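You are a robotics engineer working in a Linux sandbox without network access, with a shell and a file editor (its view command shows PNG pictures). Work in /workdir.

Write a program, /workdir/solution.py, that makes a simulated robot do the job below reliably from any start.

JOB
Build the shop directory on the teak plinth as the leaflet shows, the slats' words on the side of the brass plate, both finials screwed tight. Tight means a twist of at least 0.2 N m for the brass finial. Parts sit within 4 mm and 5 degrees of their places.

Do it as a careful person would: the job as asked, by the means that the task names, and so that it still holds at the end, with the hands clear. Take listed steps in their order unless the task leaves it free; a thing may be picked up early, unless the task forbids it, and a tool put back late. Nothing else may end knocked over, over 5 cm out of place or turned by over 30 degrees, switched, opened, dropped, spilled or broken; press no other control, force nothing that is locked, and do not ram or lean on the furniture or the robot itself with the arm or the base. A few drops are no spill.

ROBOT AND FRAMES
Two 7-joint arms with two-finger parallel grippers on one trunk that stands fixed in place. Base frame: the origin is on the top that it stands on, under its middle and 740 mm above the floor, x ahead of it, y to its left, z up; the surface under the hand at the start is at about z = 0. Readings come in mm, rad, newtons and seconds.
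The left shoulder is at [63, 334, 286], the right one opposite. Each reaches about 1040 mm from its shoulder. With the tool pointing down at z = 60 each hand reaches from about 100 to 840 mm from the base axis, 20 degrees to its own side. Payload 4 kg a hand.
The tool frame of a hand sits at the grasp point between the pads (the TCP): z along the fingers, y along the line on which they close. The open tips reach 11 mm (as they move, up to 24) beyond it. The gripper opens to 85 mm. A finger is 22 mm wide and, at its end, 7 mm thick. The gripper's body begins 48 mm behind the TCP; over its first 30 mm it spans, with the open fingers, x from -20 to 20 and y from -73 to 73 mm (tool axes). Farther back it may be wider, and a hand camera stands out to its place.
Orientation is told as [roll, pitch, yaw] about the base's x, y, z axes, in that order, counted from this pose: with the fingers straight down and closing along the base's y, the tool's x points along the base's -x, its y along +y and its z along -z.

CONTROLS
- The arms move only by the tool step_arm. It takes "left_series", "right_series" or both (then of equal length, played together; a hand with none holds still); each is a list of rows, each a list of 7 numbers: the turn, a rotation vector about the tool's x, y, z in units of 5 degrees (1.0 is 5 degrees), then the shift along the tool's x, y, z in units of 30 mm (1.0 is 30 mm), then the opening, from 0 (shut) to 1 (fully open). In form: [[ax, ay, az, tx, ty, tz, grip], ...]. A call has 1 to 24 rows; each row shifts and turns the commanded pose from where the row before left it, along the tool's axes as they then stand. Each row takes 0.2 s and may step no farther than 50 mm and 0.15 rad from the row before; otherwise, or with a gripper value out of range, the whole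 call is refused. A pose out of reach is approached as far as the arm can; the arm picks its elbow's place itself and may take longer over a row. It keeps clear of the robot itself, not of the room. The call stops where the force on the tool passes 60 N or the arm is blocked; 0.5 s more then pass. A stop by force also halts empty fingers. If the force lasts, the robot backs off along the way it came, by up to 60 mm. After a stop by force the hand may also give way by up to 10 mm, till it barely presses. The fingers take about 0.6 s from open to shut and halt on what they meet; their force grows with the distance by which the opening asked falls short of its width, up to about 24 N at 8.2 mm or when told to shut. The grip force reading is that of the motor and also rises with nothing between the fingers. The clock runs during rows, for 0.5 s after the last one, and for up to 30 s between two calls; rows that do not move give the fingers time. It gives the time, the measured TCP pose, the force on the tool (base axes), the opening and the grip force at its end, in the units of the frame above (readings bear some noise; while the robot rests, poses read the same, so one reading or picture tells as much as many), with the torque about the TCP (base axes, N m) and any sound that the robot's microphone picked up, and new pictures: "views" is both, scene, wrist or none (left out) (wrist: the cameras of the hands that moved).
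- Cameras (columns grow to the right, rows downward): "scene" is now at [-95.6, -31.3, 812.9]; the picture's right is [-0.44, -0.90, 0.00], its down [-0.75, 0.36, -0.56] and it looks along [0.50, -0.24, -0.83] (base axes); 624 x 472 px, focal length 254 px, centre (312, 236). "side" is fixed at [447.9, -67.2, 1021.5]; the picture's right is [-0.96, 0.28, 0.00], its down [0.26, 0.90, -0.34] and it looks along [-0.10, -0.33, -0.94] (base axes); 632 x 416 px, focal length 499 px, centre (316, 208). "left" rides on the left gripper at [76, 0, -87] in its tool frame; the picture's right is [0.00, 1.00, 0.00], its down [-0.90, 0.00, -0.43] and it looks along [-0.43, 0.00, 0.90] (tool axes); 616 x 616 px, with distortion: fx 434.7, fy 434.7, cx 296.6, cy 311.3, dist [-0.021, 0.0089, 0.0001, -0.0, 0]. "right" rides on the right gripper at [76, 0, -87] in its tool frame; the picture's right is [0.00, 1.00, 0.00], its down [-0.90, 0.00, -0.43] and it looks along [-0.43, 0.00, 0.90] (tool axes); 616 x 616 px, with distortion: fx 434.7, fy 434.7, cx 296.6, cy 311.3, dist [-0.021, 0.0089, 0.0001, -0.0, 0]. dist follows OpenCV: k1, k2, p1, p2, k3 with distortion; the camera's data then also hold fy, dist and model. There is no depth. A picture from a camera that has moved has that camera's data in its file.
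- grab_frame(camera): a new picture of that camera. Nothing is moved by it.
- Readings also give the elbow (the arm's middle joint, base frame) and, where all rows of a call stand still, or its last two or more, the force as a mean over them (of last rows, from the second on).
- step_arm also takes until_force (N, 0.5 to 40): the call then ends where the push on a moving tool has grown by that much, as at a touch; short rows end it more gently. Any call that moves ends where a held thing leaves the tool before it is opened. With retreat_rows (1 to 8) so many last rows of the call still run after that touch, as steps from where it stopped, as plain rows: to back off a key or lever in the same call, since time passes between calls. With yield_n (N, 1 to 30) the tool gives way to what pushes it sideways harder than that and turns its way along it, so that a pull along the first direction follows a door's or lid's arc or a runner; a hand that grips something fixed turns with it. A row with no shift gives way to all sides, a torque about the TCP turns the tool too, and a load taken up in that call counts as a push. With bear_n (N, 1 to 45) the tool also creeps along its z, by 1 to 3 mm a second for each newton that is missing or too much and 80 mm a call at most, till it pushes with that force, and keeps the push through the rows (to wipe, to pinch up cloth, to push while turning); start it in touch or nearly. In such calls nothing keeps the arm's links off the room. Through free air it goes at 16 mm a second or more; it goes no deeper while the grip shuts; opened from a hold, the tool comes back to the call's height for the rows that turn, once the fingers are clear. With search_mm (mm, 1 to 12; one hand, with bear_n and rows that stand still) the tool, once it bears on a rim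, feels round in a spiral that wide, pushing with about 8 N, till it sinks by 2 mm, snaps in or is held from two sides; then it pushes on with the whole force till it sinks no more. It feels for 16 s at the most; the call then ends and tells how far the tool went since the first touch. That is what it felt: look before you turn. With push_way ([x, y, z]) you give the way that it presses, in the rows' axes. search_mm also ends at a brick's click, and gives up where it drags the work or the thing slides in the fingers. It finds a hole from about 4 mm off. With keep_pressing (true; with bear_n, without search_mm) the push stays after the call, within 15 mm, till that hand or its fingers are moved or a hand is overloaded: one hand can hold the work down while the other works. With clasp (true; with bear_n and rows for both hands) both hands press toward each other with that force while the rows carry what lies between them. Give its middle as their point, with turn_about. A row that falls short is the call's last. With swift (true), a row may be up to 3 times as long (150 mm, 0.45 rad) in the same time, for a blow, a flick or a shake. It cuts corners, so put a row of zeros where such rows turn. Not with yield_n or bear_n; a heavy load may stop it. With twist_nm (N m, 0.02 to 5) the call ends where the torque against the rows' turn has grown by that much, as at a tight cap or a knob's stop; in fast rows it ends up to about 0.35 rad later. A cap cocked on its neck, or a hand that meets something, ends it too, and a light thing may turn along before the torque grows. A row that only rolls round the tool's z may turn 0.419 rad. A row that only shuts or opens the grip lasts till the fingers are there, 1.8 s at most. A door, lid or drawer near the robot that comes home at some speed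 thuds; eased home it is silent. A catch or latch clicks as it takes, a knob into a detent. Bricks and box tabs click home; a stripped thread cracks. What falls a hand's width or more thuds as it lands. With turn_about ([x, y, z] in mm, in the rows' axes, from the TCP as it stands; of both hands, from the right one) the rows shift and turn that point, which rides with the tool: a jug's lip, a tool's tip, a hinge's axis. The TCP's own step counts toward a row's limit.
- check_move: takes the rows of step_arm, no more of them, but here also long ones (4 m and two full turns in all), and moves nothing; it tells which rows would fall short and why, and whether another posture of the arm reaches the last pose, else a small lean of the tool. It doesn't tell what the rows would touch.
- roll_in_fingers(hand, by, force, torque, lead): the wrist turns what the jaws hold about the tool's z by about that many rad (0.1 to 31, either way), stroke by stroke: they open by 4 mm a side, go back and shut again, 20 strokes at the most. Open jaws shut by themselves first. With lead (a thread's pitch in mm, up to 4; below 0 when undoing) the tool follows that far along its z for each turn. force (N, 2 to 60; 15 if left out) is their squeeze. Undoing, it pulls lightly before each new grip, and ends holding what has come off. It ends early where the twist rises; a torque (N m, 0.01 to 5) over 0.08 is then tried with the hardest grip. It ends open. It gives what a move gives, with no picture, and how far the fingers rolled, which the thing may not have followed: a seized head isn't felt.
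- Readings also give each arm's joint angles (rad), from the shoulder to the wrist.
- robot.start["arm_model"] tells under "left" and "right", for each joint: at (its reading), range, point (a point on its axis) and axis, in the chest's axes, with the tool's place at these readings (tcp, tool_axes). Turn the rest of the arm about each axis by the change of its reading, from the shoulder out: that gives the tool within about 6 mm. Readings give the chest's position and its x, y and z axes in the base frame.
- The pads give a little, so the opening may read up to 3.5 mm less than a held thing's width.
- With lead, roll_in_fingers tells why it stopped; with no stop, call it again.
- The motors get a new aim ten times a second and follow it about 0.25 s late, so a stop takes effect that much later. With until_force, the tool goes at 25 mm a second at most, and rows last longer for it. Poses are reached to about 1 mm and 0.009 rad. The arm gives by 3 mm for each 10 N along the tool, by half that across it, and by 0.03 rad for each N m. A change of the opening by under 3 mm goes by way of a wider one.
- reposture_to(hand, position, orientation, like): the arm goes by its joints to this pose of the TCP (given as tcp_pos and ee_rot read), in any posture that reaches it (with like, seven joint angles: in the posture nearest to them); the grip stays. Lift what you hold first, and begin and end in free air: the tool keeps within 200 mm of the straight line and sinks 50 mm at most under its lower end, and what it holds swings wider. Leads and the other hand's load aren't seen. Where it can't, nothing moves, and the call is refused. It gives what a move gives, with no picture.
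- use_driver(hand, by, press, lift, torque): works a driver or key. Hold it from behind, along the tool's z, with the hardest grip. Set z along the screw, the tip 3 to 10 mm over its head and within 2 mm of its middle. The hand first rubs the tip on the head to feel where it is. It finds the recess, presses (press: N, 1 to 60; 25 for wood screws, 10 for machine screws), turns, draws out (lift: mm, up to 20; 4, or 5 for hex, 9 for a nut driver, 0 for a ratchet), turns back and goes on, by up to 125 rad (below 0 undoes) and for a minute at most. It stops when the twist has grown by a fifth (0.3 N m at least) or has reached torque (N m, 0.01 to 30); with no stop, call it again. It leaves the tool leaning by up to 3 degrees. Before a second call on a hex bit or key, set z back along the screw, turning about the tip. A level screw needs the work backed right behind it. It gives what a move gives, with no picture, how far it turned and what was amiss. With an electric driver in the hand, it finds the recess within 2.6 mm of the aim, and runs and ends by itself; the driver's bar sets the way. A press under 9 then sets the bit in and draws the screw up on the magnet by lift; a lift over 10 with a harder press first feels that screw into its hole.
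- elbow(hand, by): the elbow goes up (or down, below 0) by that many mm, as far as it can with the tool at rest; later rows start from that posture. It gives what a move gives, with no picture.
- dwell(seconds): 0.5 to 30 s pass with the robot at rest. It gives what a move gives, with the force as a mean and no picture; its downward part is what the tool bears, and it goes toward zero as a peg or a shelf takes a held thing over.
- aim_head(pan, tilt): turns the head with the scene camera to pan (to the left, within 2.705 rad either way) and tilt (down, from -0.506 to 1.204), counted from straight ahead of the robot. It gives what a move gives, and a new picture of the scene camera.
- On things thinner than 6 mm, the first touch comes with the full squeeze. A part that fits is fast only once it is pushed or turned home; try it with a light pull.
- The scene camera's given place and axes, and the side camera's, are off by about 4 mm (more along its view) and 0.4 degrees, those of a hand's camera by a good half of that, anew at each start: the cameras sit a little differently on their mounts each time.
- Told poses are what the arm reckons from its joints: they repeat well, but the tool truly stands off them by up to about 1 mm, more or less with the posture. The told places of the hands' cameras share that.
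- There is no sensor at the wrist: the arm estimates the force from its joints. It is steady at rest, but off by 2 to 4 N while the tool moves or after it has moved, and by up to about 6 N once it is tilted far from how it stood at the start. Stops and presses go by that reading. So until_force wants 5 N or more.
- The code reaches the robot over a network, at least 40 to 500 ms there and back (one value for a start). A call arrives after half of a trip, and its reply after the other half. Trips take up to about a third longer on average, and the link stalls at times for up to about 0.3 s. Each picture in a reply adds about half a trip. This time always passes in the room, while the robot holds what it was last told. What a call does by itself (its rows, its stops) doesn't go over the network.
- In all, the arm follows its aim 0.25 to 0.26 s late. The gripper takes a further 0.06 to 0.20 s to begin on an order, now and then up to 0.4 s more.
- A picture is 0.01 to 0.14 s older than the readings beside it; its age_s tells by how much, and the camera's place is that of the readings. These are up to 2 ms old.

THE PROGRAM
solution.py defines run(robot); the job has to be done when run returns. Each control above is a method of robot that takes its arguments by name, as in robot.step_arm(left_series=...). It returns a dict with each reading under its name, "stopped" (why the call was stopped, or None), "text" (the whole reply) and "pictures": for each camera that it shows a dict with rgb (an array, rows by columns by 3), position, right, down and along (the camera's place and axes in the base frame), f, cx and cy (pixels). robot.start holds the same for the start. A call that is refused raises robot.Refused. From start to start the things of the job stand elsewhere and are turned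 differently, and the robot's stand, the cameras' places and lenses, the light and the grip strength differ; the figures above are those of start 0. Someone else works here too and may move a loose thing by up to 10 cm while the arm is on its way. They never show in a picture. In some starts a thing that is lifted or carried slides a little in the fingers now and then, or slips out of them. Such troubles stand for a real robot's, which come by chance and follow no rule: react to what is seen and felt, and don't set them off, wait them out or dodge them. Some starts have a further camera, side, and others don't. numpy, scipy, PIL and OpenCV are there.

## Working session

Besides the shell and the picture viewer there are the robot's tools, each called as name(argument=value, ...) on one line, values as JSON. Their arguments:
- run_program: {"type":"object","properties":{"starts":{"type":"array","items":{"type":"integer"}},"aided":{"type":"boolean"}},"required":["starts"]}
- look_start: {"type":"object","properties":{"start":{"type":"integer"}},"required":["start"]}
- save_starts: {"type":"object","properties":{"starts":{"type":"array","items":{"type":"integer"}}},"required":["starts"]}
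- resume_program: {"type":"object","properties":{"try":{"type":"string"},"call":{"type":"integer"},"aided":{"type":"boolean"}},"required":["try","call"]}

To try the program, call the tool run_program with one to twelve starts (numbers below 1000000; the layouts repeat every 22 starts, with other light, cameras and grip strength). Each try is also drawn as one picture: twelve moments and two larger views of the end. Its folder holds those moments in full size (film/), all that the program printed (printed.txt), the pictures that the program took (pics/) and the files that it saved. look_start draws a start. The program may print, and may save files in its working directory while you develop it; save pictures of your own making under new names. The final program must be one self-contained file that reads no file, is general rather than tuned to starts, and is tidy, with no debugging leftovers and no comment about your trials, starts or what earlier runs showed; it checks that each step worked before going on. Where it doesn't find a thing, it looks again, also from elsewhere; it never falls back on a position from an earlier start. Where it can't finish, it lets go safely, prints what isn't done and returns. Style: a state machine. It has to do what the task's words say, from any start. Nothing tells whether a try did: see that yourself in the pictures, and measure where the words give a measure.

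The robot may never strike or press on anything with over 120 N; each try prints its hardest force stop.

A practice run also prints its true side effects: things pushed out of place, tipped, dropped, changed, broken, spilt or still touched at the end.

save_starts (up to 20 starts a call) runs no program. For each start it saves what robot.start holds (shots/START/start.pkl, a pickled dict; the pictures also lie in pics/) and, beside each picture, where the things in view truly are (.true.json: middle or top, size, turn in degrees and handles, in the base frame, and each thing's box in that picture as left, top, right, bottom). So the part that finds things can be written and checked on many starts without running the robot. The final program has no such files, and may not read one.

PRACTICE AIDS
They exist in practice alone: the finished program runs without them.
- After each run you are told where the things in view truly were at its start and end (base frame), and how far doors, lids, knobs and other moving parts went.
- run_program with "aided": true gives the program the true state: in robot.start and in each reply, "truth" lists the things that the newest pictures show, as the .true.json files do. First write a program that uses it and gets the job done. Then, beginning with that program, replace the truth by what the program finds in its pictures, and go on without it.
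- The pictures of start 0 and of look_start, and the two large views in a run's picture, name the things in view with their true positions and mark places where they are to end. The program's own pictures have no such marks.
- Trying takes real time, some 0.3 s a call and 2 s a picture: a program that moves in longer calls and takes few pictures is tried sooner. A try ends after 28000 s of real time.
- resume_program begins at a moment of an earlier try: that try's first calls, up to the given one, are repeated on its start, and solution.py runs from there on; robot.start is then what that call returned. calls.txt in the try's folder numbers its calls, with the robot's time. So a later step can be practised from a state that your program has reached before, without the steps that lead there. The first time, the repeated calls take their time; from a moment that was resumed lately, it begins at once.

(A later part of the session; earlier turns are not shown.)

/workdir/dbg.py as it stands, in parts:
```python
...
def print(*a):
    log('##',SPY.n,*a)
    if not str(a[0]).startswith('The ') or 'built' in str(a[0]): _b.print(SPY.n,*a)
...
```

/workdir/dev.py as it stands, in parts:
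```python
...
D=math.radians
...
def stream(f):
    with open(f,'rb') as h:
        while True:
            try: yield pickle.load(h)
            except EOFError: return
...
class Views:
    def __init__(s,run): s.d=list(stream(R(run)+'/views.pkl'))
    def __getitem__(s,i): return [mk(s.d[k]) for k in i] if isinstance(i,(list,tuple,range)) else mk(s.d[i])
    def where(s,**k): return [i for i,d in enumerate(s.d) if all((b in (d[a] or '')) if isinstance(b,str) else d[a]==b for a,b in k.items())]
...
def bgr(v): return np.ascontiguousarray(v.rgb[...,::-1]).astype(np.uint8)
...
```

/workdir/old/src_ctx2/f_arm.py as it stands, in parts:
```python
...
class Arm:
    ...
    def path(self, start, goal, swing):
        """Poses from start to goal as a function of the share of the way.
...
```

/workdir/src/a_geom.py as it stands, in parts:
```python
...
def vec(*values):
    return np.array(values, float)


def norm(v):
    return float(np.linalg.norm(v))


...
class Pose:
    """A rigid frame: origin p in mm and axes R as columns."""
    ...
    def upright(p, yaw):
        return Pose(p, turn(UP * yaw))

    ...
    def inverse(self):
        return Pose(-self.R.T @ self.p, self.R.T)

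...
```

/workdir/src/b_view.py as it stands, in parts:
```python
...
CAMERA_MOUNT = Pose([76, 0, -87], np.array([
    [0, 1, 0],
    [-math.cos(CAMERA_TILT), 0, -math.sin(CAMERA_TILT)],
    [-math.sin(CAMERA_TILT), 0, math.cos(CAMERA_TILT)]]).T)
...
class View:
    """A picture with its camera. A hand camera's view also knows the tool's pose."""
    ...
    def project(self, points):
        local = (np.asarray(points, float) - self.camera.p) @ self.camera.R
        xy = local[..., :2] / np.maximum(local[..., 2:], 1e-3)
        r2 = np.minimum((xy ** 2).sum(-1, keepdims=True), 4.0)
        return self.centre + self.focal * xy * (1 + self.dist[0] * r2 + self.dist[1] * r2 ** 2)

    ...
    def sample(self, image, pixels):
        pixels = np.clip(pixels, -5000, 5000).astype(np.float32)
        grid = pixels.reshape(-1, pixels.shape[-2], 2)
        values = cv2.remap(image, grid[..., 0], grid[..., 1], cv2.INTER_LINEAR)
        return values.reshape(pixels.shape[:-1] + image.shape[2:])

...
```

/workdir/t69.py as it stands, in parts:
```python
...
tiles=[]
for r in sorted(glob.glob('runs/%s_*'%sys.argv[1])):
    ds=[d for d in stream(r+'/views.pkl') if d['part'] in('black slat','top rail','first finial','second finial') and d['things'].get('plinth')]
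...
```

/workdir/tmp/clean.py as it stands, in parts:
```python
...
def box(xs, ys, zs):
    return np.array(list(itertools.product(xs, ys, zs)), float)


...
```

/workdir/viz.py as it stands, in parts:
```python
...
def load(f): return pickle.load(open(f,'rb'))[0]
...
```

run_program(starts=[70004,70005,70006,70008,70009,70010,70013,70015,70018,70019,70022,70023])

```text
start 70004: the program ran to its end; ended at 1445 s after 671 calls; force stops 0; side effects: none; picture: runs/032_start70004/film.png
truly, at the start (base frame, mm): teak plinth middle [333.0, -377.0, 20.0], turned -39.0 degrees; top rail middle [400.0, -630.0, 7.0], turned -25.0 degrees; grooved post middle [605.0, -411.0, 112.0], turned -43.0 degrees; grooved post middle [664.0, -465.0, 112.0], turned -43.0 degrees; name slat middle [112.0, -148.0, 21.0], turned -43.0 degrees; name slat middle [55.0, -210.0, 21.0], turned -43.0 degrees; name slat middle [198.0, -56.0, 21.0], turned -43.0 degrees; name slat middle [141.0, -117.0, 21.0], turned -43.0 degrees; name slat middle [83.0, -179.0, 21.0], turned -43.0 degrees; name slat middle [169.0, -87.0, 21.0], turned -43.0 degrees; brass finial middle [483.0, -588.0, 12.0], turned -13.0 degrees; brass finial middle [639.0, -593.0, 12.0], turned -47.0 degrees; post holder middle [634.0, -438.0, 16.0], turned -43.0 degrees; directory leaflet middle [648.0, -187.0, 133.0], turned -43.0 degrees
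truly, at the end (base frame, mm): teak plinth middle [334.0, -377.0, 20.0], turned -39.0 degrees; top rail middle [333.0, -376.0, 203.0], turned -39.0 degrees; grooved post middle [273.0, -326.0, 115.0], turned -41.0 degrees; grooved post middle [395.0, -427.0, 115.0], turned 140.0 degrees; name slat middle [334.0, -377.0, 52.0], turned -39.0 degrees; name slat middle [334.0, -376.0, 78.0], turned -39.0 degrees; name slat middle [334.0, -376.0, 104.0], turned -39.0 degrees; name slat middle [334.0, -376.0, 130.0], turned -39.0 degrees; name slat middle [333.0, -376.0, 156.0], turned -39.0 degrees; name slat middle [333.0, -376.0, 182.0], turned -39.0 degrees; brass finial middle [271.0, -325.0, 222.0], turned 112.0 degrees; brass finial middle [397.0, -429.0, 222.0], turned -2.0 degrees
The first post is in place.
The second post is in place.
The blue slat is in place.
The yellow slat is in place.
The green slat is in place.
The white slat is in place.
The red slat is in place.
The black slat is in place.
The top rail is in place.
The first finial is in place.
The second finial is in place.
The directory is built.

start 70005: the program ran to its end; ended at 1941 s after 813 calls; force stops 0; side effects: none; picture: runs/032_start70005/film.png
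truly, at the start (base frame, mm): teak plinth middle [134.0, -537.0, 20.0], turned -80.0 degrees; top rail middle [3.0, -676.0, 7.0], turned -86.0 degrees; grooved post middle [232.0, -792.0, 112.0], turned -63.0 degrees; grooved post middle [268.0, -864.0, 112.0], turned -63.0 degrees; name slat middle [36.0, -180.0, 21.0], turned -104.0 degrees; name slat middle [-46.0, -160.0, 21.0], turned -104.0 degrees; name slat middle [158.0, -210.0, 21.0], turned -104.0 degrees; name slat middle [77.0, -190.0, 21.0], turned -104.0 degrees; name slat middle [-5.0, -170.0, 21.0], turned -104.0 degrees; name slat middle [117.0, -200.0, 21.0], turned -104.0 degrees; brass finial middle [115.0, -727.0, 12.0], turned -124.0 degrees; brass finial middle [93.0, -818.0, 12.0], turned -101.0 degrees; directory leaflet middle [378.0, -506.0, 133.0], turned -84.0 degrees; reflective tape roll middle [510.0, -20.0, 13.0], turned -90.0 degrees
truly, at the end (base frame, mm): teak plinth middle [134.0, -538.0, 20.0], turned -80.0 degrees; top rail middle [134.0, -537.0, 203.0], turned -80.0 degrees; grooved post middle [121.0, -460.0, 115.0], turned -80.0 degrees; grooved post middle [148.0, -615.0, 115.0], turned 99.0 degrees; name slat middle [134.0, -537.0, 52.0], turned -80.0 degrees; name slat middle [135.0, -537.0, 78.0], turned -80.0 degrees; name slat middle [135.0, -537.0, 104.0], turned -80.0 degrees; name slat middle [135.0, -537.0, 130.0], turned -80.0 degrees; name slat middle [134.0, -537.0, 156.0], turned -80.0 degrees; name slat middle [134.0, -537.0, 182.0], turned -80.0 degrees; brass finial middle [148.0, -618.0, 222.0], turned -25.0 degrees; brass finial middle [120.0, -457.0, 222.0], turned -7.0 degrees; directory leaflet middle [378.0, -506.0, 133.0], turned -84.0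 degrees; post holder middle [250.0, -828.0, 16.0], turned -63.0 degrees
The first post is in place.
The second post is in place.
The blue slat is in place.
The yellow slat is in place.
The green slat is in place.
The white slat is in place.
The red slat is in place.
The black slat is in place.
The top rail is in place.
The first finial is in place.
The second finial is in place.
The directory is built.

start 70006: the program ran to its end; ended at 1363 s after 657 calls; force stops 0; side effects: none; picture: runs/032_start70006/film.png
truly, at the start (base frame, mm): teak plinth middle [321.0, -377.0, 20.0], turned -26.0 degrees; top rail middle [458.0, -694.0, 7.0], turned -28.0 degrees; grooved post middle [643.0, -520.0, 112.0], turned -45.0 degrees; grooved post middle [700.0, -577.0, 112.0], turned -45.0 degrees; name slat middle [135.0, -92.0, 21.0], turned -50.0 degrees; name slat middle [71.0, -146.0, 21.0], turned -50.0 degrees; name slat middle [232.0, -10.0, 21.0], turned -50.0 degrees; name slat middle [167.0, -65.0, 21.0], turned -50.0 degrees; name slat middle [103.0, -119.0, 21.0], turned -50.0 degrees; name slat middle [200.0, -37.0, 21.0], turned -50.0 degrees; brass finial middle [503.0, -531.0, 12.0], turned -78.0 degrees; brass finial middle [541.0, -463.0, 12.0], turned -19.0 degrees; post holder middle [672.0, -549.0, 16.0], turned -45.0 degrees; directory leaflet middle [595.0, -248.0, 133.0], turned -44.0 degrees
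truly, at the end (base frame, mm): teak plinth middle [321.0, -377.0, 20.0], turned -26.0 degrees; top rail middle [321.0, -376.0, 203.0], turned -25.0 degrees; grooved post middle [250.0, -342.0, 115.0], turned -26.0 degrees; grooved post middle [392.0, -410.0, 115.0], turned 153.0 degrees; name slat middle [321.0, -376.0, 52.0], turned -26.0 degrees; name slat middle [321.0, -376.0, 78.0], turned -26.0 degrees; name slat middle [321.0, -376.0, 104.0], turned -26.0 degrees; name slat middle [321.0, -376.0, 130.0], turned -26.0 degrees; name slat middle [321.0, -376.0, 156.0], turned -26.0 degrees; name slat middle [321.0, -376.0, 182.0], turned -26.0 degrees; brass finial middle [395.0, -412.0, 222.0], turned 14.0 degrees; brass finial middle [247.0, -341.0, 222.0], turned 70.0 degrees
The first post is in place.
The second post is in place.
The blue slat is in place.
The yellow slat is in place.
The green slat is in place.
The white slat is in place.
The red slat is in place.
The black slat is in place.
The top rail is in place.
The first finial is in place.
The second finial is in place.
The directory is built.

start 70008: the program ran to its end; ended at 1561 s after 834 calls; force stops 0; side effects: none; picture: runs/032_start70008/film.png
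truly, at the start (base frame, mm): teak plinth middle [370.0, -356.0, 20.0], turned -28.0 degrees; top rail middle [324.0, -618.0, 7.0], turned -42.0 degrees; grooved post middle [601.0, -539.0, 112.0], turned -27.0 degrees; grooved post middle [673.0, -576.0, 112.0], turned -27.0 degrees; name slat middle [154.0, -131.0, 21.0], turned -81.0 degrees; name slat middle [71.0, -145.0, 21.0], turned -81.0 degrees; name slat middle [278.0, -111.0, 21.0], turned -81.0 degrees; name slat middle [195.0, -124.0, 21.0], turned -81.0 degrees; name slat middle [113.0, -138.0, 21.0], turned -81.0 degrees; name slat middle [237.0, -117.0, 21.0], turned -81.0 degrees; brass finial middle [505.0, -500.0, 12.0], turned -54.0 degrees; brass finial middle [470.0, -543.0, 12.0], turned -17.0 degrees; post holder middle [637.0, -558.0, 16.0], turned -27.0 degrees; directory leaflet middle [628.0, -174.0, 133.0], turned -47.0 degrees
truly, at the end (base frame, mm): teak plinth middle [370.0, -356.0, 20.0], turned -28.0 degrees; top rail middle [370.0, -355.0, 203.0], turned -28.0 degrees; grooved post middle [300.0, -319.0, 115.0], turned -28.0 degrees; grooved post middle [440.0, -393.0, 115.0], turned 152.0 degrees; name slat middle [370.0, -356.0, 52.0], turned -28.0 degrees; name slat middle [370.0, -356.0, 78.0], turned -28.0 degrees; name slat middle [370.0, -356.0, 104.0], turned -28.0 degrees; name slat middle [370.0, -356.0, 130.0], turned -28.0 degrees; name slat middle [370.0, -356.0, 156.0], turned -28.0 degrees; name slat middle [370.0, -356.0, 182.0], turned -28.0 degrees; brass finial middle [442.0, -394.0, 222.0], turned 44.0 degrees; brass finial middle [298.0, -318.0, 222.0], turned 102.0 degrees
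The first post is in place.
The second post is in place.
The blue slat is in place.
The yellow slat is in place.
The green slat is in place.
The white slat is in place.
Trouble: the red slat slipped out of the fingers.
Trouble: the red slat slipped out of the fingers.
The red slat is in place.
The black slat is in place.
The top rail is in place.
Trouble: the fingers did not get hold of the first finial.
The first finial is in place.
The second finial is in place.
The directory is built.

start 70009: the program ran to its end; ended at 1424 s after 686 calls; force stops 0; side effects: none; picture: runs/032_start70009/film.png
truly, at the start (base frame, mm): teak plinth middle [381.0, -387.0, 20.0], turned -60.0 degrees; top rail middle [415.0, -685.0, 7.0], turned -61.0 degrees; grooved post middle [659.0, -467.0, 112.0], turned -44.0 degrees; grooved post middle [716.0, -523.0, 112.0], turned -44.0 degrees; name slat middle [86.0, -116.0, 21.0], turned -39.0 degrees; name slat middle [33.0, -182.0, 21.0], turned -39.0 degrees; name slat middle [165.0, -18.0, 21.0], turned -39.0 degrees; name slat middle [113.0, -84.0, 21.0], turned -39.0 degrees; name slat middle [60.0, -149.0, 21.0], turned -39.0 degrees; name slat middle [139.0, -51.0, 21.0], turned -39.0 degrees; brass finial middle [537.0, -533.0, 12.0], turned -42.0 degrees; brass finial middle [504.0, -587.0, 12.0], turned -24.0 degrees; directory leaflet middle [530.0, -165.0, 133.0], turned -47.0 degrees; post holder middle [687.0, -495.0, 16.0], turned -44.0 degrees
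truly, at the end (base frame, mm): teak plinth middle [381.0, -387.0, 20.0], turned -60.0 degrees; top rail middle [382.0, -386.0, 203.0], turned -60.0 degrees; grooved post middle [342.0, -318.0, 115.0], turned -60.0 degrees; grooved post middle [421.0, -455.0, 115.0], turned 119.0 degrees; name slat middle [382.0, -386.0, 52.0], turned -60.0 degrees; name slat middle [382.0, -386.0, 78.0], turned -60.0 degrees; name slat middle [382.0, -386.0, 104.0], turned -60.0 degrees; name slat middle [382.0, -386.0, 130.0], turned -60.0 degrees; name slat middle [381.0, -386.0, 156.0], turned -60.0 degrees; name slat middle [382.0, -386.0, 182.0], turned -60.0 degrees; brass finial middle [341.0, -316.0, 222.0], turned 69.0 degrees; brass finial middle [423.0, -457.0, 222.0], turned 81.0 degrees
The first post is in place.
The second post is in place.
The blue slat is in place.
The yellow slat is in place.
The green slat is in place.
The white slat is in place.
The red slat is in place.
The black slat is in place.
The top rail is in place.
The first finial is in place.
The second finial is in place.
The directory is built.

start 70010: the program ran to its end; ended at 1663 s after 818 calls; force stops 0; side effects: none; picture: runs/032_start70010/film.png
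truly, at the start (base frame, mm): teak plinth middle [290.0, -365.0, 20.0], turned -57.0 degrees; top rail middle [472.0, -637.0, 7.0], turned -48.0 degrees; grooved post middle [495.0, -435.0, 112.0], turned -29.0 degrees; grooved post middle [565.0, -474.0, 112.0], turned -29.0 degrees; name slat middle [123.0, -131.0, 21.0], turned -54.0 degrees; name slat middle [56.0, -181.0, 21.0], turned -54.0 degrees; name slat middle [225.0, -56.0, 21.0], turned -54.0 degrees; name slat middle [157.0, -106.0, 21.0], turned -54.0 degrees; name slat middle [90.0, -156.0, 21.0], turned -54.0 degrees; name slat middle [191.0, -81.0, 21.0], turned -54.0 degrees; brass finial middle [445.0, -539.0, 12.0], turned -47.0 degrees; brass finial middle [332.0, -602.0, 12.0], turned -21.0 degrees; post holder middle [530.0, -454.0, 16.0], turned -29.0 degrees; directory leaflet middle [529.0, -192.0, 133.0], turned -42.0 degrees
truly, at the end (base frame, mm): teak plinth middle [290.0, -365.0, 20.0], turned -57.0 degrees; top rail middle [290.0, -364.0, 203.0], turned -57.0 degrees; grooved post middle [247.0, -299.0, 115.0], turned -57.0 degrees; grooved post middle [333.0, -431.0, 115.0], turned 122.0 degrees; name slat middle [290.0, -365.0, 52.0], turned -57.0 degrees; name slat middle [290.0, -365.0, 78.0], turned -57.0 degrees; name slat middle [290.0, -365.0, 104.0], turned -57.0 degrees; name slat middle [290.0, -365.0, 130.0], turned -57.0 degrees; name slat middle [290.0, -365.0, 156.0], turned -57.0 degrees; name slat middle [290.0, -365.0, 182.0], turned -57.0 degrees; brass finial middle [335.0, -433.0, 222.0], turned 44.0 degrees; brass finial middle [245.0, -296.0, 222.0], turned 131.0 degrees; post holder middle [530.0, -454.0, 16.0], turned -29.0 degrees
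The first post is in place.
The second post is in place.
Trouble: the blue slat slipped out of the fingers.
The blue slat is in place.
Trouble: the yellow slat slipped out of the fingers.
The yellow slat is in place.
The green slat is in place.
The white slat is in place.
Trouble: the red slat slipped out of the fingers.
The red slat is in place.
The black slat is in place.
The top rail is in place.
The first finial is in place.
The second finial is in place.
The directory is built.

start 70013: the program ran to its end; ended at 2281 s after 1198 calls; force stops 0; side effects: none; picture: runs/032_start70013/film.png
truly, at the start (base frame, mm): teak plinth middle [315.0, -363.0, 20.0], turned -16.0 degrees; top rail middle [509.0, -632.0, 7.0], turned -32.0 degrees; grooved post middle [604.0, -456.0, 112.0], turned -73.0 degrees; grooved post middle [628.0, -532.0, 112.0], turned -73.0 degrees; name slat middle [163.0, -67.0, 21.0], turned -39.0 degrees; name slat middle [110.0, -132.0, 21.0], turned -39.0 degrees; name slat middle [243.0, 30.0, 21.0], turned -39.0 degrees; name slat middle [190.0, -35.0, 21.0], turned -39.0 degrees; name slat middle [137.0, -100.0, 21.0], turned -39.0 degrees; name slat middle [217.0, -2.0, 21.0], turned -39.0 degrees; brass finial middle [363.0, -567.0, 12.0], turned -39.0 degrees; brass finial middle [600.0, -616.0, 12.0], turned -38.0 degrees; post holder middle [616.0, -494.0, 16.0], turned -73.0 degrees; directory leaflet middle [498.0, -162.0, 133.0], turned -40.0 degrees
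truly, at the end (base frame, mm): teak plinth middle [316.0, -363.0, 20.0], turned -16.0 degrees; top rail middle [509.0, -632.0, 7.0], turned -32.0 degrees; grooved post middle [240.0, -341.0, 115.0], turned -16.0 degrees; grooved post middle [391.0, -384.0, 115.0], turned 164.0 degrees; name slat middle [316.0, -363.0, 52.0], turned -16.0 degrees; name slat middle [316.0, -363.0, 78.0], turned -16.0 degrees; name slat middle [315.0, -363.0, 104.0], turned -16.0 degrees; name slat middle [202.0, -20.0, 16.0], turned -39.0 degrees; name slat middle [137.0, -100.0, 21.0], turned -39.0 degrees; name slat middle [217.0, -2.0, 21.0], turned -39.0 degrees; brass finial middle [363.0, -567.0, 12.0], turned -39.0 degrees; brass finial middle [600.0, -616.0, 12.0], turned -38.0 degrees
Trouble: the first post slid in the fingers.
The first post is in place.
Trouble: the second post slipped out of the fingers.
Trouble: no hand can get at the second post.
Trouble: no hand can get at the second post.
Trouble: no hand can get at the second post.
Trouble: no hand can get at the second post.
Trouble: no hand can get at the second post.
The second post is in place.
The blue slat is in place.
The yellow slat is in place.
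The green slat is in place.
Trouble: the white slat slipped out of the fingers.
Trouble: no hand can get at the white slat.
Trouble: no hand can get at the white slat.
Trouble: no hand can get at the white slat.
Trouble: no hand can get at the white slat.
Trouble: no hand can get at the white slat.
Trouble: no hand can get at the white slat.
Trouble: no hand can get at the white slat.
Trouble: no hand can get at the white slat.
Not done: white slat, red slat, black slat, top rail, first finial, second finial.

start 70015: the program ran to its end; ended at 1519 s after 688 calls; force stops 0; side effects: none; picture: runs/032_start70015/film.png
truly, at the start (base frame, mm): teak plinth middle [371.0, -333.0, 20.0], turned -56.0 degrees; top rail middle [306.0, -565.0, 7.0], turned -35.0 degrees; grooved post middle [616.0, -479.0, 112.0], turned -39.0 degrees; grooved post middle [678.0, -529.0, 112.0], turned -39.0 degrees; name slat middle [189.0, -176.0, 21.0], turned -52.0 degrees; name slat middle [123.0, -228.0, 21.0], turned -52.0 degrees; name slat middle [289.0, -99.0, 21.0], turned -52.0 degrees; name slat middle [223.0, -150.0, 21.0], turned -52.0 degrees; name slat middle [156.0, -202.0, 21.0], turned -52.0 degrees; name slat middle [256.0, -125.0, 21.0], turned -52.0 degrees; brass finial middle [515.0, -541.0, 12.0], turned -47.0 degrees; brass finial middle [543.0, -588.0, 12.0], turned -74.0 degrees; directory leaflet middle [554.0, -148.0, 133.0], turned -47.0 degrees
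truly, at the end (base frame, mm): teak plinth middle [372.0, -333.0, 20.0], turned -56.0 degrees; top rail middle [371.0, -333.0, 203.0], turned -56.0 degrees; grooved post middle [328.0, -267.0, 115.0], turned -56.0 degrees; grooved post middle [416.0, -399.0, 115.0], turned 123.0 degrees; name slat middle [372.0, -333.0, 52.0], turned -56.0 degrees; name slat middle [372.0, -333.0, 78.0], turned -56.0 degrees; name slat middle [372.0, -333.0, 104.0], turned -56.0 degrees; name slat middle [372.0, -332.0, 130.0], turned -56.0 degrees; name slat middle [372.0, -333.0, 156.0], turned -56.0 degrees; name slat middle [372.0, -333.0, 182.0], turned -56.0 degrees; brass finial middle [417.0, -401.0, 222.0], turned 79.0 degrees; brass finial middle [326.0, -264.0, 222.0], turned 34.0 degrees
The first post is in place.
The second post is in place.
The blue slat is in place.
The yellow slat is in place.
The green slat is in place.
The white slat is in place.
The red slat is in place.
The black slat is in place.
The top rail is in place.
The first finial is in place.
The second finial is in place.
The directory is built.

start 70018: the program ran to its end; ended at 1843 s after 831 calls; force stops 0; side effects: none; picture: runs/032_start70018/film.png
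truly, at the start (base frame, mm): teak plinth middle [36.0, -528.0, 20.0], turned -79.0 degrees; top rail middle [-160.0, -716.0, 7.0], turned -93.0 degrees; grooved post middle [167.0, -806.0, 112.0], turned -96.0 degrees; grooved post middle [158.0, -885.0, 112.0], turned -96.0 degrees; name slat middle [-9.0, -175.0, 21.0], turned -94.0 degrees; name slat middle [-93.0, -169.0, 21.0], turned -94.0 degrees; name slat middle [116.0, -183.0, 21.0], turned -94.0 degrees; name slat middle [32.0, -178.0, 21.0], turned -94.0 degrees; name slat middle [-51.0, -172.0, 21.0], turned -94.0 degrees; name slat middle [74.0, -180.0, 21.0], turned -94.0 degrees; brass finial middle [15.0, -769.0, 12.0], turned -127.0 degrees; brass finial middle [37.0, -833.0, 12.0], turned -111.0 degrees; directory leaflet middle [326.0, -498.0, 133.0], turned -106.0 degrees; reflective tape roll middle [410.0, -20.0, 13.0], turned -90.0 degrees
truly, at the end (base frame, mm): teak plinth middle [36.0, -528.0, 20.0], turned -79.0 degrees; top rail middle [36.0, -528.0, 203.0], turned -79.0 degrees; grooved post middle [21.0, -450.0, 115.0], turned -80.0 degrees; grooved post middle [51.0, -606.0, 115.0], turned 100.0 degrees; name slat middle [36.0, -528.0, 52.0], turned -79.0 degrees; name slat middle [36.0, -528.0, 78.0], turned -79.0 degrees; name slat middle [36.0, -528.0, 104.0], turned -79.0 degrees; name slat middle [36.0, -528.0, 130.0], turned -79.0 degrees; name slat middle [36.0, -528.0, 156.0], turned -79.0 degrees; name slat middle [36.0, -528.0, 182.0], turned -79.0 degrees; brass finial middle [21.0, -447.0, 222.0], turned -80.0 degrees; brass finial middle [52.0, -609.0, 222.0], turned -30.0 degrees; directory leaflet middle [326.0, -498.0, 133.0], turned -106.0 degrees
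truly, parts that move: mailer right inner wall turns from 90 (shut) to 0 (open) degrees: 0 at the start, 0 to 0 on the way, 0 at the end
The first post is in place.
The second post is in place.
The blue slat is in place.
The yellow slat is in place.
The green slat is in place.
The white slat is in place.
The red slat is in place.
Trouble: the black slat slipped out of the fingers.
The black slat is in place.
The top rail is in place.
Trouble: the first finial did not screw on (the arm was blocked (arm near the robot's body); the commanded pose is now the measured one).
The first finial is in place.
The second finial is in place.
The directory is built.

start 70019: the program ran to its end; ended at 1474 s after 729 calls; force stops 0; side effects: none; picture: runs/032_start70019/film.png
truly, at the start (base frame, mm): teak plinth middle [327.0, -298.0, 20.0], turned -24.0 degrees; top rail middle [421.0, -631.0, 7.0], turned -74.0 degrees; grooved post middle [624.0, -524.0, 112.0], turned -79.0 degrees; grooved post middle [639.0, -602.0, 112.0], turned -79.0 degrees; name slat middle [111.0, -95.0, 21.0], turned -46.0 degrees; name slat middle [51.0, -154.0, 21.0], turned -46.0 degrees; name slat middle [201.0, -7.0, 21.0], turned -46.0 degrees; name slat middle [141.0, -66.0, 21.0], turned -46.0 degrees; name slat middle [81.0, -125.0, 21.0], turned -46.0 degrees; name slat middle [171.0, -37.0, 21.0], turned -46.0 degrees; brass finial middle [318.0, -492.0, 12.0], turned -15.0 degrees; brass finial middle [487.0, -506.0, 12.0], turned -54.0 degrees; directory leaflet middle [621.0, -201.0, 133.0], turned -48.0 degrees; post holder middle [632.0, -563.0, 16.0], turned -79.0 degrees
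truly, at the end (base frame, mm): teak plinth middle [327.0, -299.0, 20.0], turned -24.0 degrees; top rail middle [327.0, -298.0, 203.0], turned -23.0 degrees; grooved post middle [255.0, -266.0, 115.0], turned -24.0 degrees; grooved post middle [400.0, -330.0, 115.0], turned 155.0 degrees; name slat middle [327.0, -298.0, 52.0], turned -24.0 degrees; name slat middle [327.0, -298.0, 78.0], turned -24.0 degrees; name slat middle [327.0, -298.0, 104.0], turned -24.0 degrees; name slat middle [327.0, -298.0, 130.0], turned -24.0 degrees; name slat middle [327.0, -298.0, 156.0], turned -24.0 degrees; name slat middle [327.0, -298.0, 182.0], turned -24.0 degrees; brass finial middle [402.0, -331.0, 222.0], turned 92.0 degrees; brass finial middle [252.0, -265.0, 222.0], turned 75.0 degrees
The first post is in place.
The second post is in place.
The blue slat is in place.
The yellow slat is in place.
The green slat is in place.
Trouble: the white slat slipped out of the fingers.
The white slat is in place.
The red slat is in place.
The black slat is in place.
The top rail is in place.
Trouble: the first finial slipped out of the fingers.
The first finial is in place.
The second finial is in place.
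The directory is built.

start 70022: the program ran to its end; ended at 1468 s after 728 calls; force stops 0; side effects: none; picture: runs/032_start70022/film.png
truly, at the start (base frame, mm): teak plinth middle [290.0, -339.0, 20.0], turned -46.0 degrees; top rail middle [418.0, -577.0, 7.0], turned -60.0 degrees; grooved post middle [467.0, -436.0, 112.0], turned -31.0 degrees; grooved post middle [536.0, -477.0, 112.0], turned -31.0 degrees; name slat middle [131.0, -142.0, 21.0], turned -35.0 degrees; name slat middle [83.0, -211.0, 21.0], turned -35.0 degrees; name slat middle [203.0, -38.0, 21.0], turned -35.0 degrees; name slat middle [155.0, -107.0, 21.0], turned -35.0 degrees; name slat middle [107.0, -177.0, 21.0], turned -35.0 degrees; name slat middle [179.0, -73.0, 21.0], turned -35.0 degrees; brass finial middle [281.0, -554.0, 12.0], turned -40.0 degrees; brass finial middle [594.0, -577.0, 12.0], turned -22.0 degrees; post holder middle [502.0, -457.0, 16.0], turned -31.0 degrees; directory leaflet middle [571.0, -248.0, 133.0], turned -41.0 degrees
truly, at the end (base frame, mm): teak plinth middle [291.0, -339.0, 20.0], turned -46.0 degrees; top rail middle [290.0, -339.0, 203.0], turned -46.0 degrees; grooved post middle [236.0, -282.0, 115.0], turned -46.0 degrees; grooved post middle [346.0, -396.0, 115.0], turned 133.0 degrees; name slat middle [291.0, -339.0, 52.0], turned -46.0 degrees; name slat middle [291.0, -339.0, 78.0], turned -46.0 degrees; name slat middle [291.0, -339.0, 104.0], turned -46.0 degrees; name slat middle [291.0, -339.0, 130.0], turned -46.0 degrees; name slat middle [291.0, -339.0, 156.0], turned -46.0 degrees; name slat middle [291.0, -339.0, 182.0], turned -46.0 degrees; brass finial middle [234.0, -280.0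, 222.0], turned -9.0 degrees; brass finial middle [348.0, -398.0, 222.0], turned 81.0 degrees; post holder middle [501.0, -457.0, 16.0], turned -31.0 degrees
The first post is in place.
The second post is in place.
The blue slat is in place.
The yellow slat is in place.
The green slat is in place.
The white slat is in place.
The red slat is in place.
The black slat is in place.
The top rail is in place.
The first finial is in place.
The second finial is in place.
The directory is built.

start 70023: the program ran to its end; ended at 1891 s after 844 calls; force stops 0; side effects: none; picture: runs/032_start70023/film.png
truly, at the start (base frame, mm): teak plinth middle [165.0, -545.0, 20.0], turned -78.0 degrees; top rail middle [-10.0, -757.0, 7.0], turned -86.0 degrees; grooved post middle [223.0, -850.0, 112.0], turned -118.0 degrees; grooved post middle [185.0, -920.0, 112.0], turned -118.0 degrees; name slat middle [26.0, -151.0, 21.0], turned -102.0 degrees; name slat middle [-56.0, -134.0, 21.0], turned -102.0 degrees; name slat middle [149.0, -177.0, 21.0], turned -102.0 degrees; name slat middle [67.0, -160.0, 21.0], turned -102.0 degrees; name slat middle [-15.0, -143.0, 21.0], turned -102.0 degrees; name slat middle [108.0, -168.0, 21.0], turned -102.0 degrees; brass finial middle [131.0, -739.0, 12.0], turned -81.0 degrees; brass finial middle [69.0, -876.0, 12.0], turned -85.0 degrees; directory leaflet middle [432.0, -449.0, 133.0], turned -96.0 degrees; reflective tape roll middle [510.0, -20.0, 13.0], turned -90.0 degrees
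truly, at the end (base frame, mm): teak plinth middle [165.0, -546.0, 20.0], turned -78.0 degrees; top rail middle [166.0, -546.0, 203.0], turned -78.0 degrees; grooved post middle [150.0, -468.0, 115.0], turned -79.0 degrees; grooved post middle [182.0, -623.0, 115.0], turned 101.0 degrees; name slat middle [166.0, -545.0, 52.0], turned -78.0 degrees; name slat middle [166.0, -545.0, 78.0], turned -78.0 degrees; name slat middle [166.0, -545.0, 104.0], turned -78.0 degrees; name slat middle [166.0, -545.0, 130.0], turned -78.0 degrees; name slat middle [166.0, -545.0, 156.0], turned -78.0 degrees; name slat middle [166.0, -545.0, 182.0], turned -78.0 degrees; brass finial middle [149.0, -465.0, 222.0], turned 13.0 degrees; brass finial middle [183.0, -626.0, 222.0], turned 21.0 degrees; directory leaflet middle [432.0, -449.0, 133.0], turned -96.0 degrees
The first post is in place.
The second post is in place.
The blue slat is in place.
Trouble: the yellow slat slipped out of the fingers.
The yellow slat is in place.
The green slat is in place.
The white slat is in place.
The red slat is in place.
The black slat is in place.
The top rail is in place.
The first finial is in place.
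The second finial is in place.
The directory is built.
```

```bash
cd /workdir; ls runs/032_start70013 runs/032_start70013/pics | head -20; ls runs/032_start70013/pics | wc -l; f=$(ls runs/032_start70013/pics/*.json | tail -1); cat $f; sed -n '1,3p' runs/032_start70013/calls.txt
```

```text
runs/032_start70013:
calls.txt
film
film.png
pics
printed.txt
solution.py

runs/032_start70013/pics:
000_left.json
000_left.png
000_right.json
000_right.png
000_scene.json
000_scene.png
000_side.json
000_side.png
003_left.json
003_left.png
014_right.json
356
{"position": [359.1, -211.7, 309.0], "right": [0.9615, -0.2749, 0.0034], "down": [-0.2285, -0.7923, 0.5657], "along": [-0.1528, -0.5447, -0.8247], "f": 434.7, "cx": 296.6, "cy": 311.3, "fy": 434.7, "dist": [-0.021, 0.0089, 0.0001, -0.0, 0], "model": "radial", "age_s": 0.031}1 7.8 s reposture_to
2 8.3 s grab_frame
3 13.2 s reposture_to
```

View /workdir/runs/032_start70013/film.png

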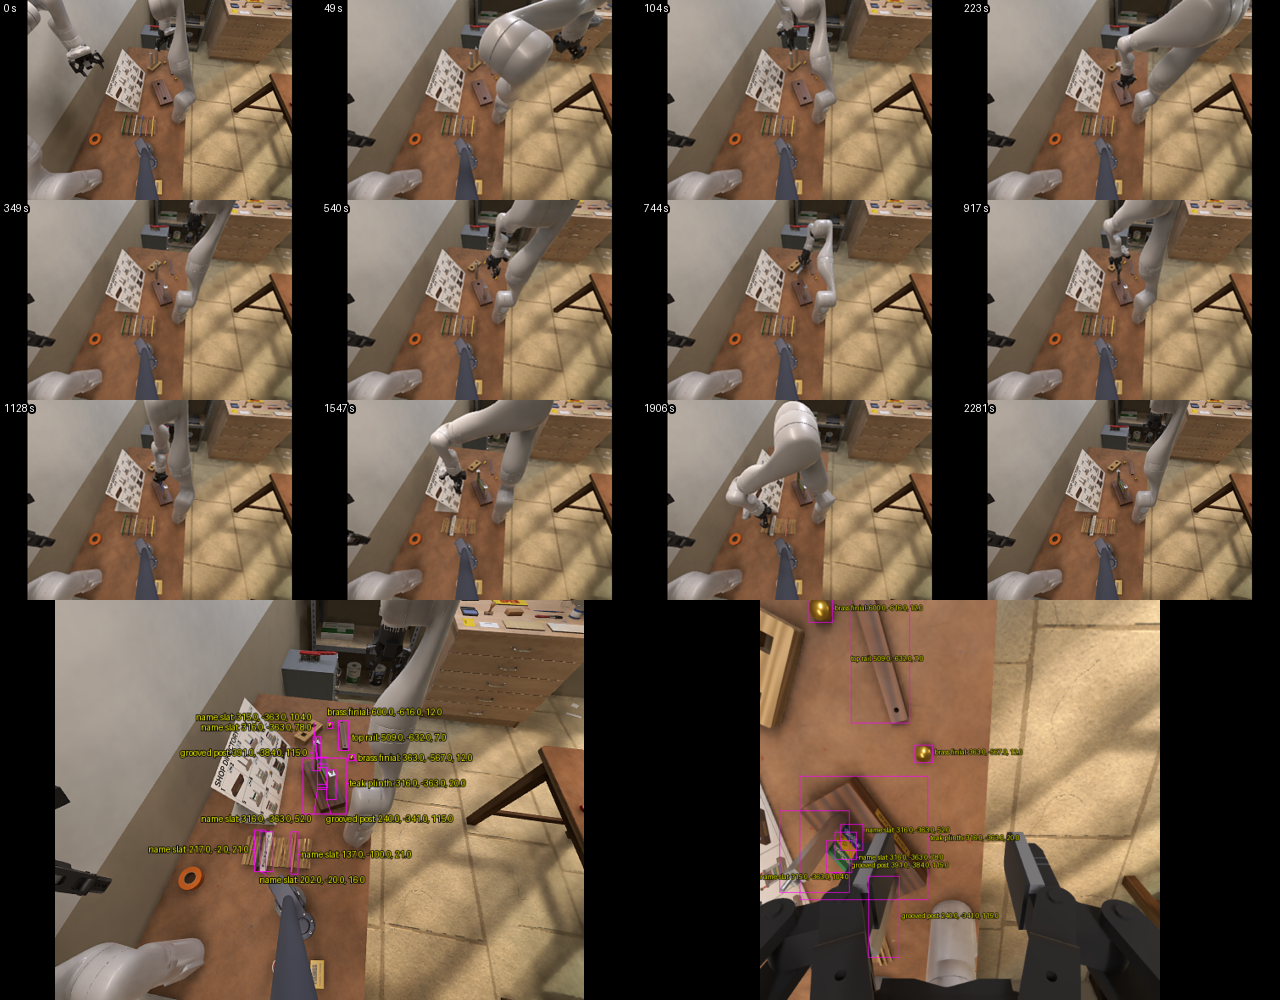

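```bash
cd /workdir && python - <<'E'
import glob,json,re,cv2,numpy as np
r='runs/032_start70013'
calls={int(l.split()[0]):l.split() for l in open(r+'/calls.txt')}
fs=sorted(glob.glob(r+'/pics/*.png'),key=lambda f:int(f.split('/')[-1].split('_')[0]))[4:]
print(' '.join('%s%s:%d,%d,%d'%(f.split('/')[-1].split('_')[0],f.split('_')[-1][0],*json.load(open(f[:-3]+'json'))['position']) for f in fs if json.load(open(f[:-3]+'json'))['position'][2]<500))
E
```

```text
044r:361,-212,308 053r:274,-516,309 059r:632,-519,337 064r:655,-409,337 073r:626,-528,320 081r:626,-528,300 092r:271,-515,308 100r:359,-212,308 108r:631,-519,335 113r:655,-411,336 121r:627,-528,319 128r:627,-529,300 131r:313,-362,344 134r:303,-360,323 136r:309,-362,323 138r:316,-364,323 151r:278,-399,339 154r:281,-287,339 159r:648,-598,338 163r:684,-492,337 170r:700,-509,320 177r:700,-509,301 187r:272,-515,309 194r:359,-211,308 199r:422,-448,339 202r:439,-337,339 206r:663,-427,305 210r:516,-441,304 246r:271,-516,309 254r:360,-212,308 261r:576,-435,304 269r:271,-516,308 275r:359,-212,309 279r:699,-340,421 283r:461,-404,287 286r:423,-394,304 322r:270,-515,310 330r:358,-212,308 337r:572,-435,304 345r:271,-515,309 351r:359,-212,309 358r:530,-420,265 395r:272,-515,309 402r:358,-211,308 406r:678,-395,403 410r:457,-398,267 414r:459,-616,260 422r:594,-430,261 430r:595,-668,95 448r:500,-582,332 453r:544,-478,331 460r:515,-585,314 466r:515,-585,295 469r:370,-458,345 471r:373,-448,325 473r:371,-455,325 475r:368,-462,325 515r:375,-442,326 517r:373,-449,326 519r:371,-455,326 617r:374,-442,322 619r:372,-448,322 621r:371,-455,323 632r:423,-446,339 635r:440,-336,339 640r:269,60,193 643r:179,-24,249 652r:249,-137,190 663r:423,-394,351 677r:270,-522,225 680r:358,-368,280 685l:212,-3,192 687l:113,-174,249 694l:166,-177,187 717r:159,39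,186 725r:326,152,241 735r:410,71,182 746r:423,-394,351 759r:270,-522,252 762r:358,-369,306 769r:326,130,224 775r:244,29,254 783r:185,77,188 805r:299,-385,215 808r:340,-541,241 818r:203,-556,182 829r:422,-394,352 841r:271,-522,277 844r:359,-369,332 851r:294,93,194 855r:207,6,249 863r:131,13,188 881r:272,-515,309 888r:359,-212,308 895r:106,-134,217 902r:207,4,242 905r:221,78,226 912r:219,-119,227 952r:272,-515,308 959r:359,-211,308 967r:116,-72,226 974r:267,56,227 987r:272,-515,308 994r:359,-211,309 1001r:115,-71,227 1008r:266,57,227 1049r:272,-516,309 1056r:359,-213,309 1063r:114,-73,227 1071r:265,56,227 1084r:272,-515,308 1091r:358,-211,309 1098r:114,-72,227 1105r:265,57,227 1144r:272,-515,309 1151r:358,-211,308 1158r:115,-72,227 1165r:266,57,227 1178r:272,-514,309 1186r:359,-211,309 1193r:115,-72,227 1200r:266,57,227 1238r:273,-514,308 1246r:360,-211,308 1253r:114,-72,227 1260r:265,56,227
```

```bash
cd /workdir && python - <<'E'
import cv2,numpy as np
r='runs/032_start70013/pics/'
def t(n,s=.75):
    im=cv2.resize(cv2.imread(r+'%03d_right.png'%n),None,fx=s,fy=s,interpolation=cv2.INTER_AREA);cv2.putText(im,str(n),(3,20),0,.7,(0,255,255),2);return im
cv2.imwrite('tmp/a.png',np.vstack([np.hstack([t(n) for n in row]) for row in ((905,912,967,974),(206,210,283,286),(406,414,422,430))]))
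E
```

```text
(no output)
```

View /workdir/tmp/a.png

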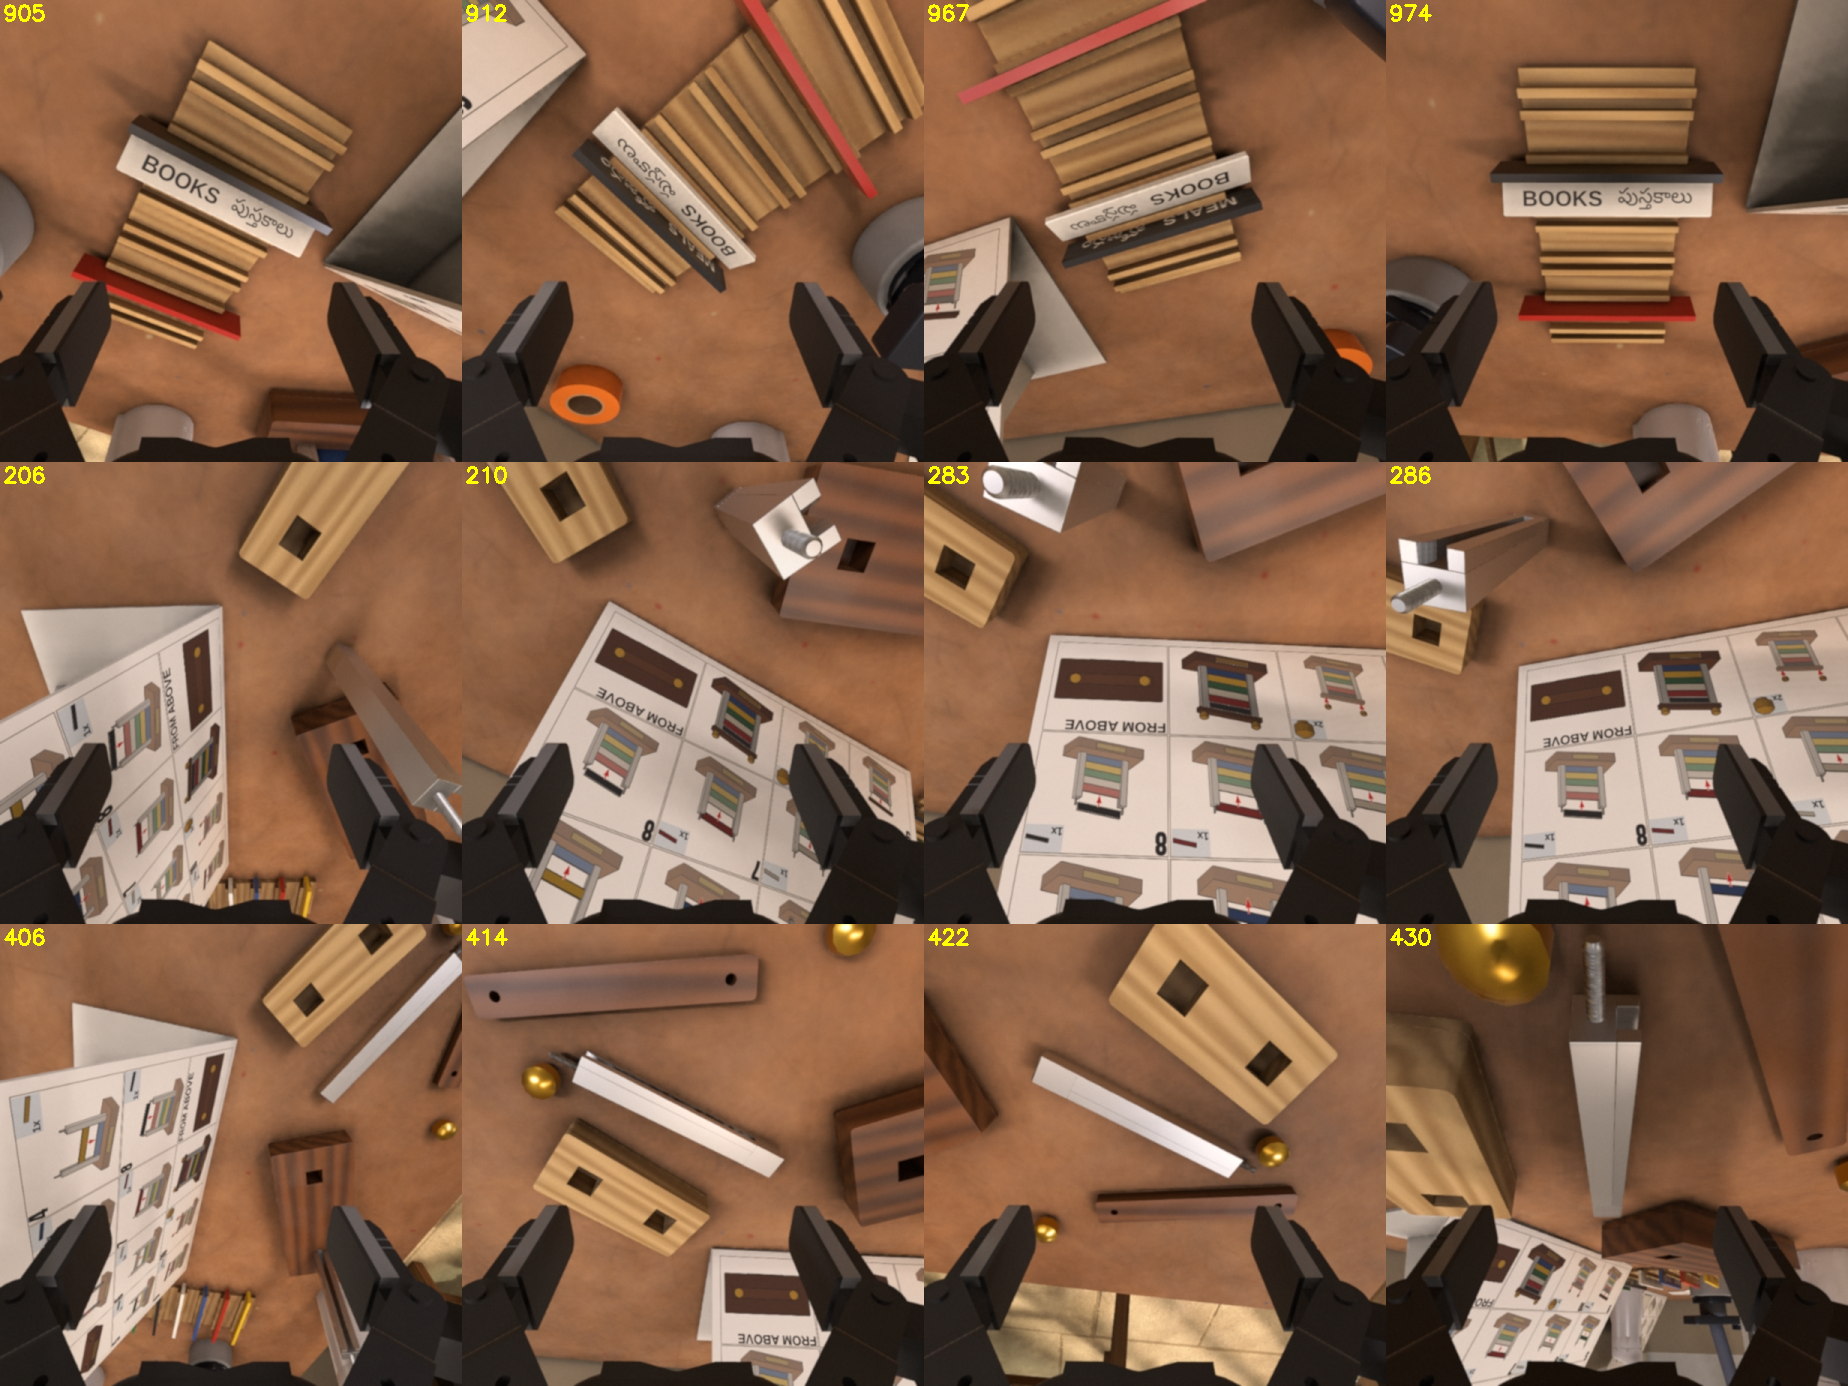

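```bash
cd /workdir && cat > t71.py <<'E'
# front of the finished stack, rectified, from a clean run's own pictures; plinth poses by layout (true, from the replies)
from dev import *
import json,os
PL={}
for r in glob.glob('runs/02[89]_*'):
    t=[t for d in itertools.islice(stream(r+'/views.pkl'),8) for t in d['truth'] if t['name']=='teak plinth'][0];PL[int(r.split('start')[1])%22]=Pose.upright(t['centre'],D(t['yaw']))
tiles=[]
for r in sorted(glob.glob('runs/%s_*'%sys.argv[1])):
    s=int(r.split('start')[1]);P=PL[s%22];best=None
    g=P@box(range(-70,71,10),[-3],range(20,176,10))
    for f in sorted(glob.glob(r+'/pics/*_right.json'),key=lambda f:int(os.path.basename(f).split('_')[0])):
        c=json.load(open(f));e=P.inverse()@np.array(c['position'])
        if e[1]<-90 and abs(e[0])<110 and 290<e[2]<420:
            v=View(dict(c,rgb=cv2.imread(f[:-4]+'png')[...,::-1]),CAMERA_MOUNT,85.2)
            if (v.sample(v.free,v.project(g))>.99).mean()>.85 and norm(v.project(P@vec(0,0,162))-v.centre)<120: best=v,f
    x,z=np.meshgrid(np.arange(-100,100,.66),np.arange(185,-75,-.66))
    y=np.where(z>19.5,-3,np.maximum(-55,z-22.5));zz=np.where(z>19.5,z,np.minimum(19.5,z+52))
    im=best[0].sample(bgr(best[0]),best[0].project(P@np.stack([x,y,zz],-1))) if best else np.zeros((*x.shape,3),np.uint8)
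    cv2.putText(im,str(s),(3,16),0,.6,(0,255,255),2);tiles.append(im)
while len(tiles)%6: tiles.append(tiles[0]*0)
cv2.imwrite('tmp/a.png',np.vstack([np.hstack(tiles[k:k+6]) for k in range(0,len(tiles),6)]))
E
python t71.py 032; sed -n '815,860p' runs/032_start70013/calls.txt | tr '\n' ';'
```

```text
815 1555.7 s step_arm;816 1558.4 s reposture_to;817 1559.0 s grab_frame;818 1562.1 s reposture_to;819 1562.6 s check_move;820 1563.1 s check_move;821 1568.9 s step_arm;822 1569.4 s check_move;823 1571.7 s step_arm;824 1572.2 s grab_frame;825 1573.3 s check_move;826 1573.8 s check_move;827 1579.5 s step_arm;828 1580.1 s check_move;829 1584.1 s step_arm;830 1586.0 s reposture_to;831 1586.5 s grab_frame;832 1587.5 s check_move;833 1588.0 s check_move;834 1593.8 s step_arm;835 1594.3 s check_move;836 1596.3 s step_arm;837 1598.4 s reposture_to;838 1598.9 s grab_frame;839 1601.7 s check_move;840 1603.9 s step_arm;841 1604.4 s grab_frame;842 1605.3 s check_move;843 1605.8 s check_move;844 1611.5 s step_arm;845 1612.0 s check_move;846 1615.6 s step_arm;847 1617.8 s reposture_to;848 1618.3 s grab_frame;849 1620.6 s step_arm;850 1621.2 s check_move;851 1621.8 s check_move;852 1627.6 s step_arm;853 1628.0 s check_move;854 1629.7 s step_arm;855 1632.5 s reposture_to;856 1634.1 s step_arm;857 1635.5 s step_arm;858 1637.2 s step_arm;859 1640.9 s reposture_to;860 1641.4 s grab_frame;
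```

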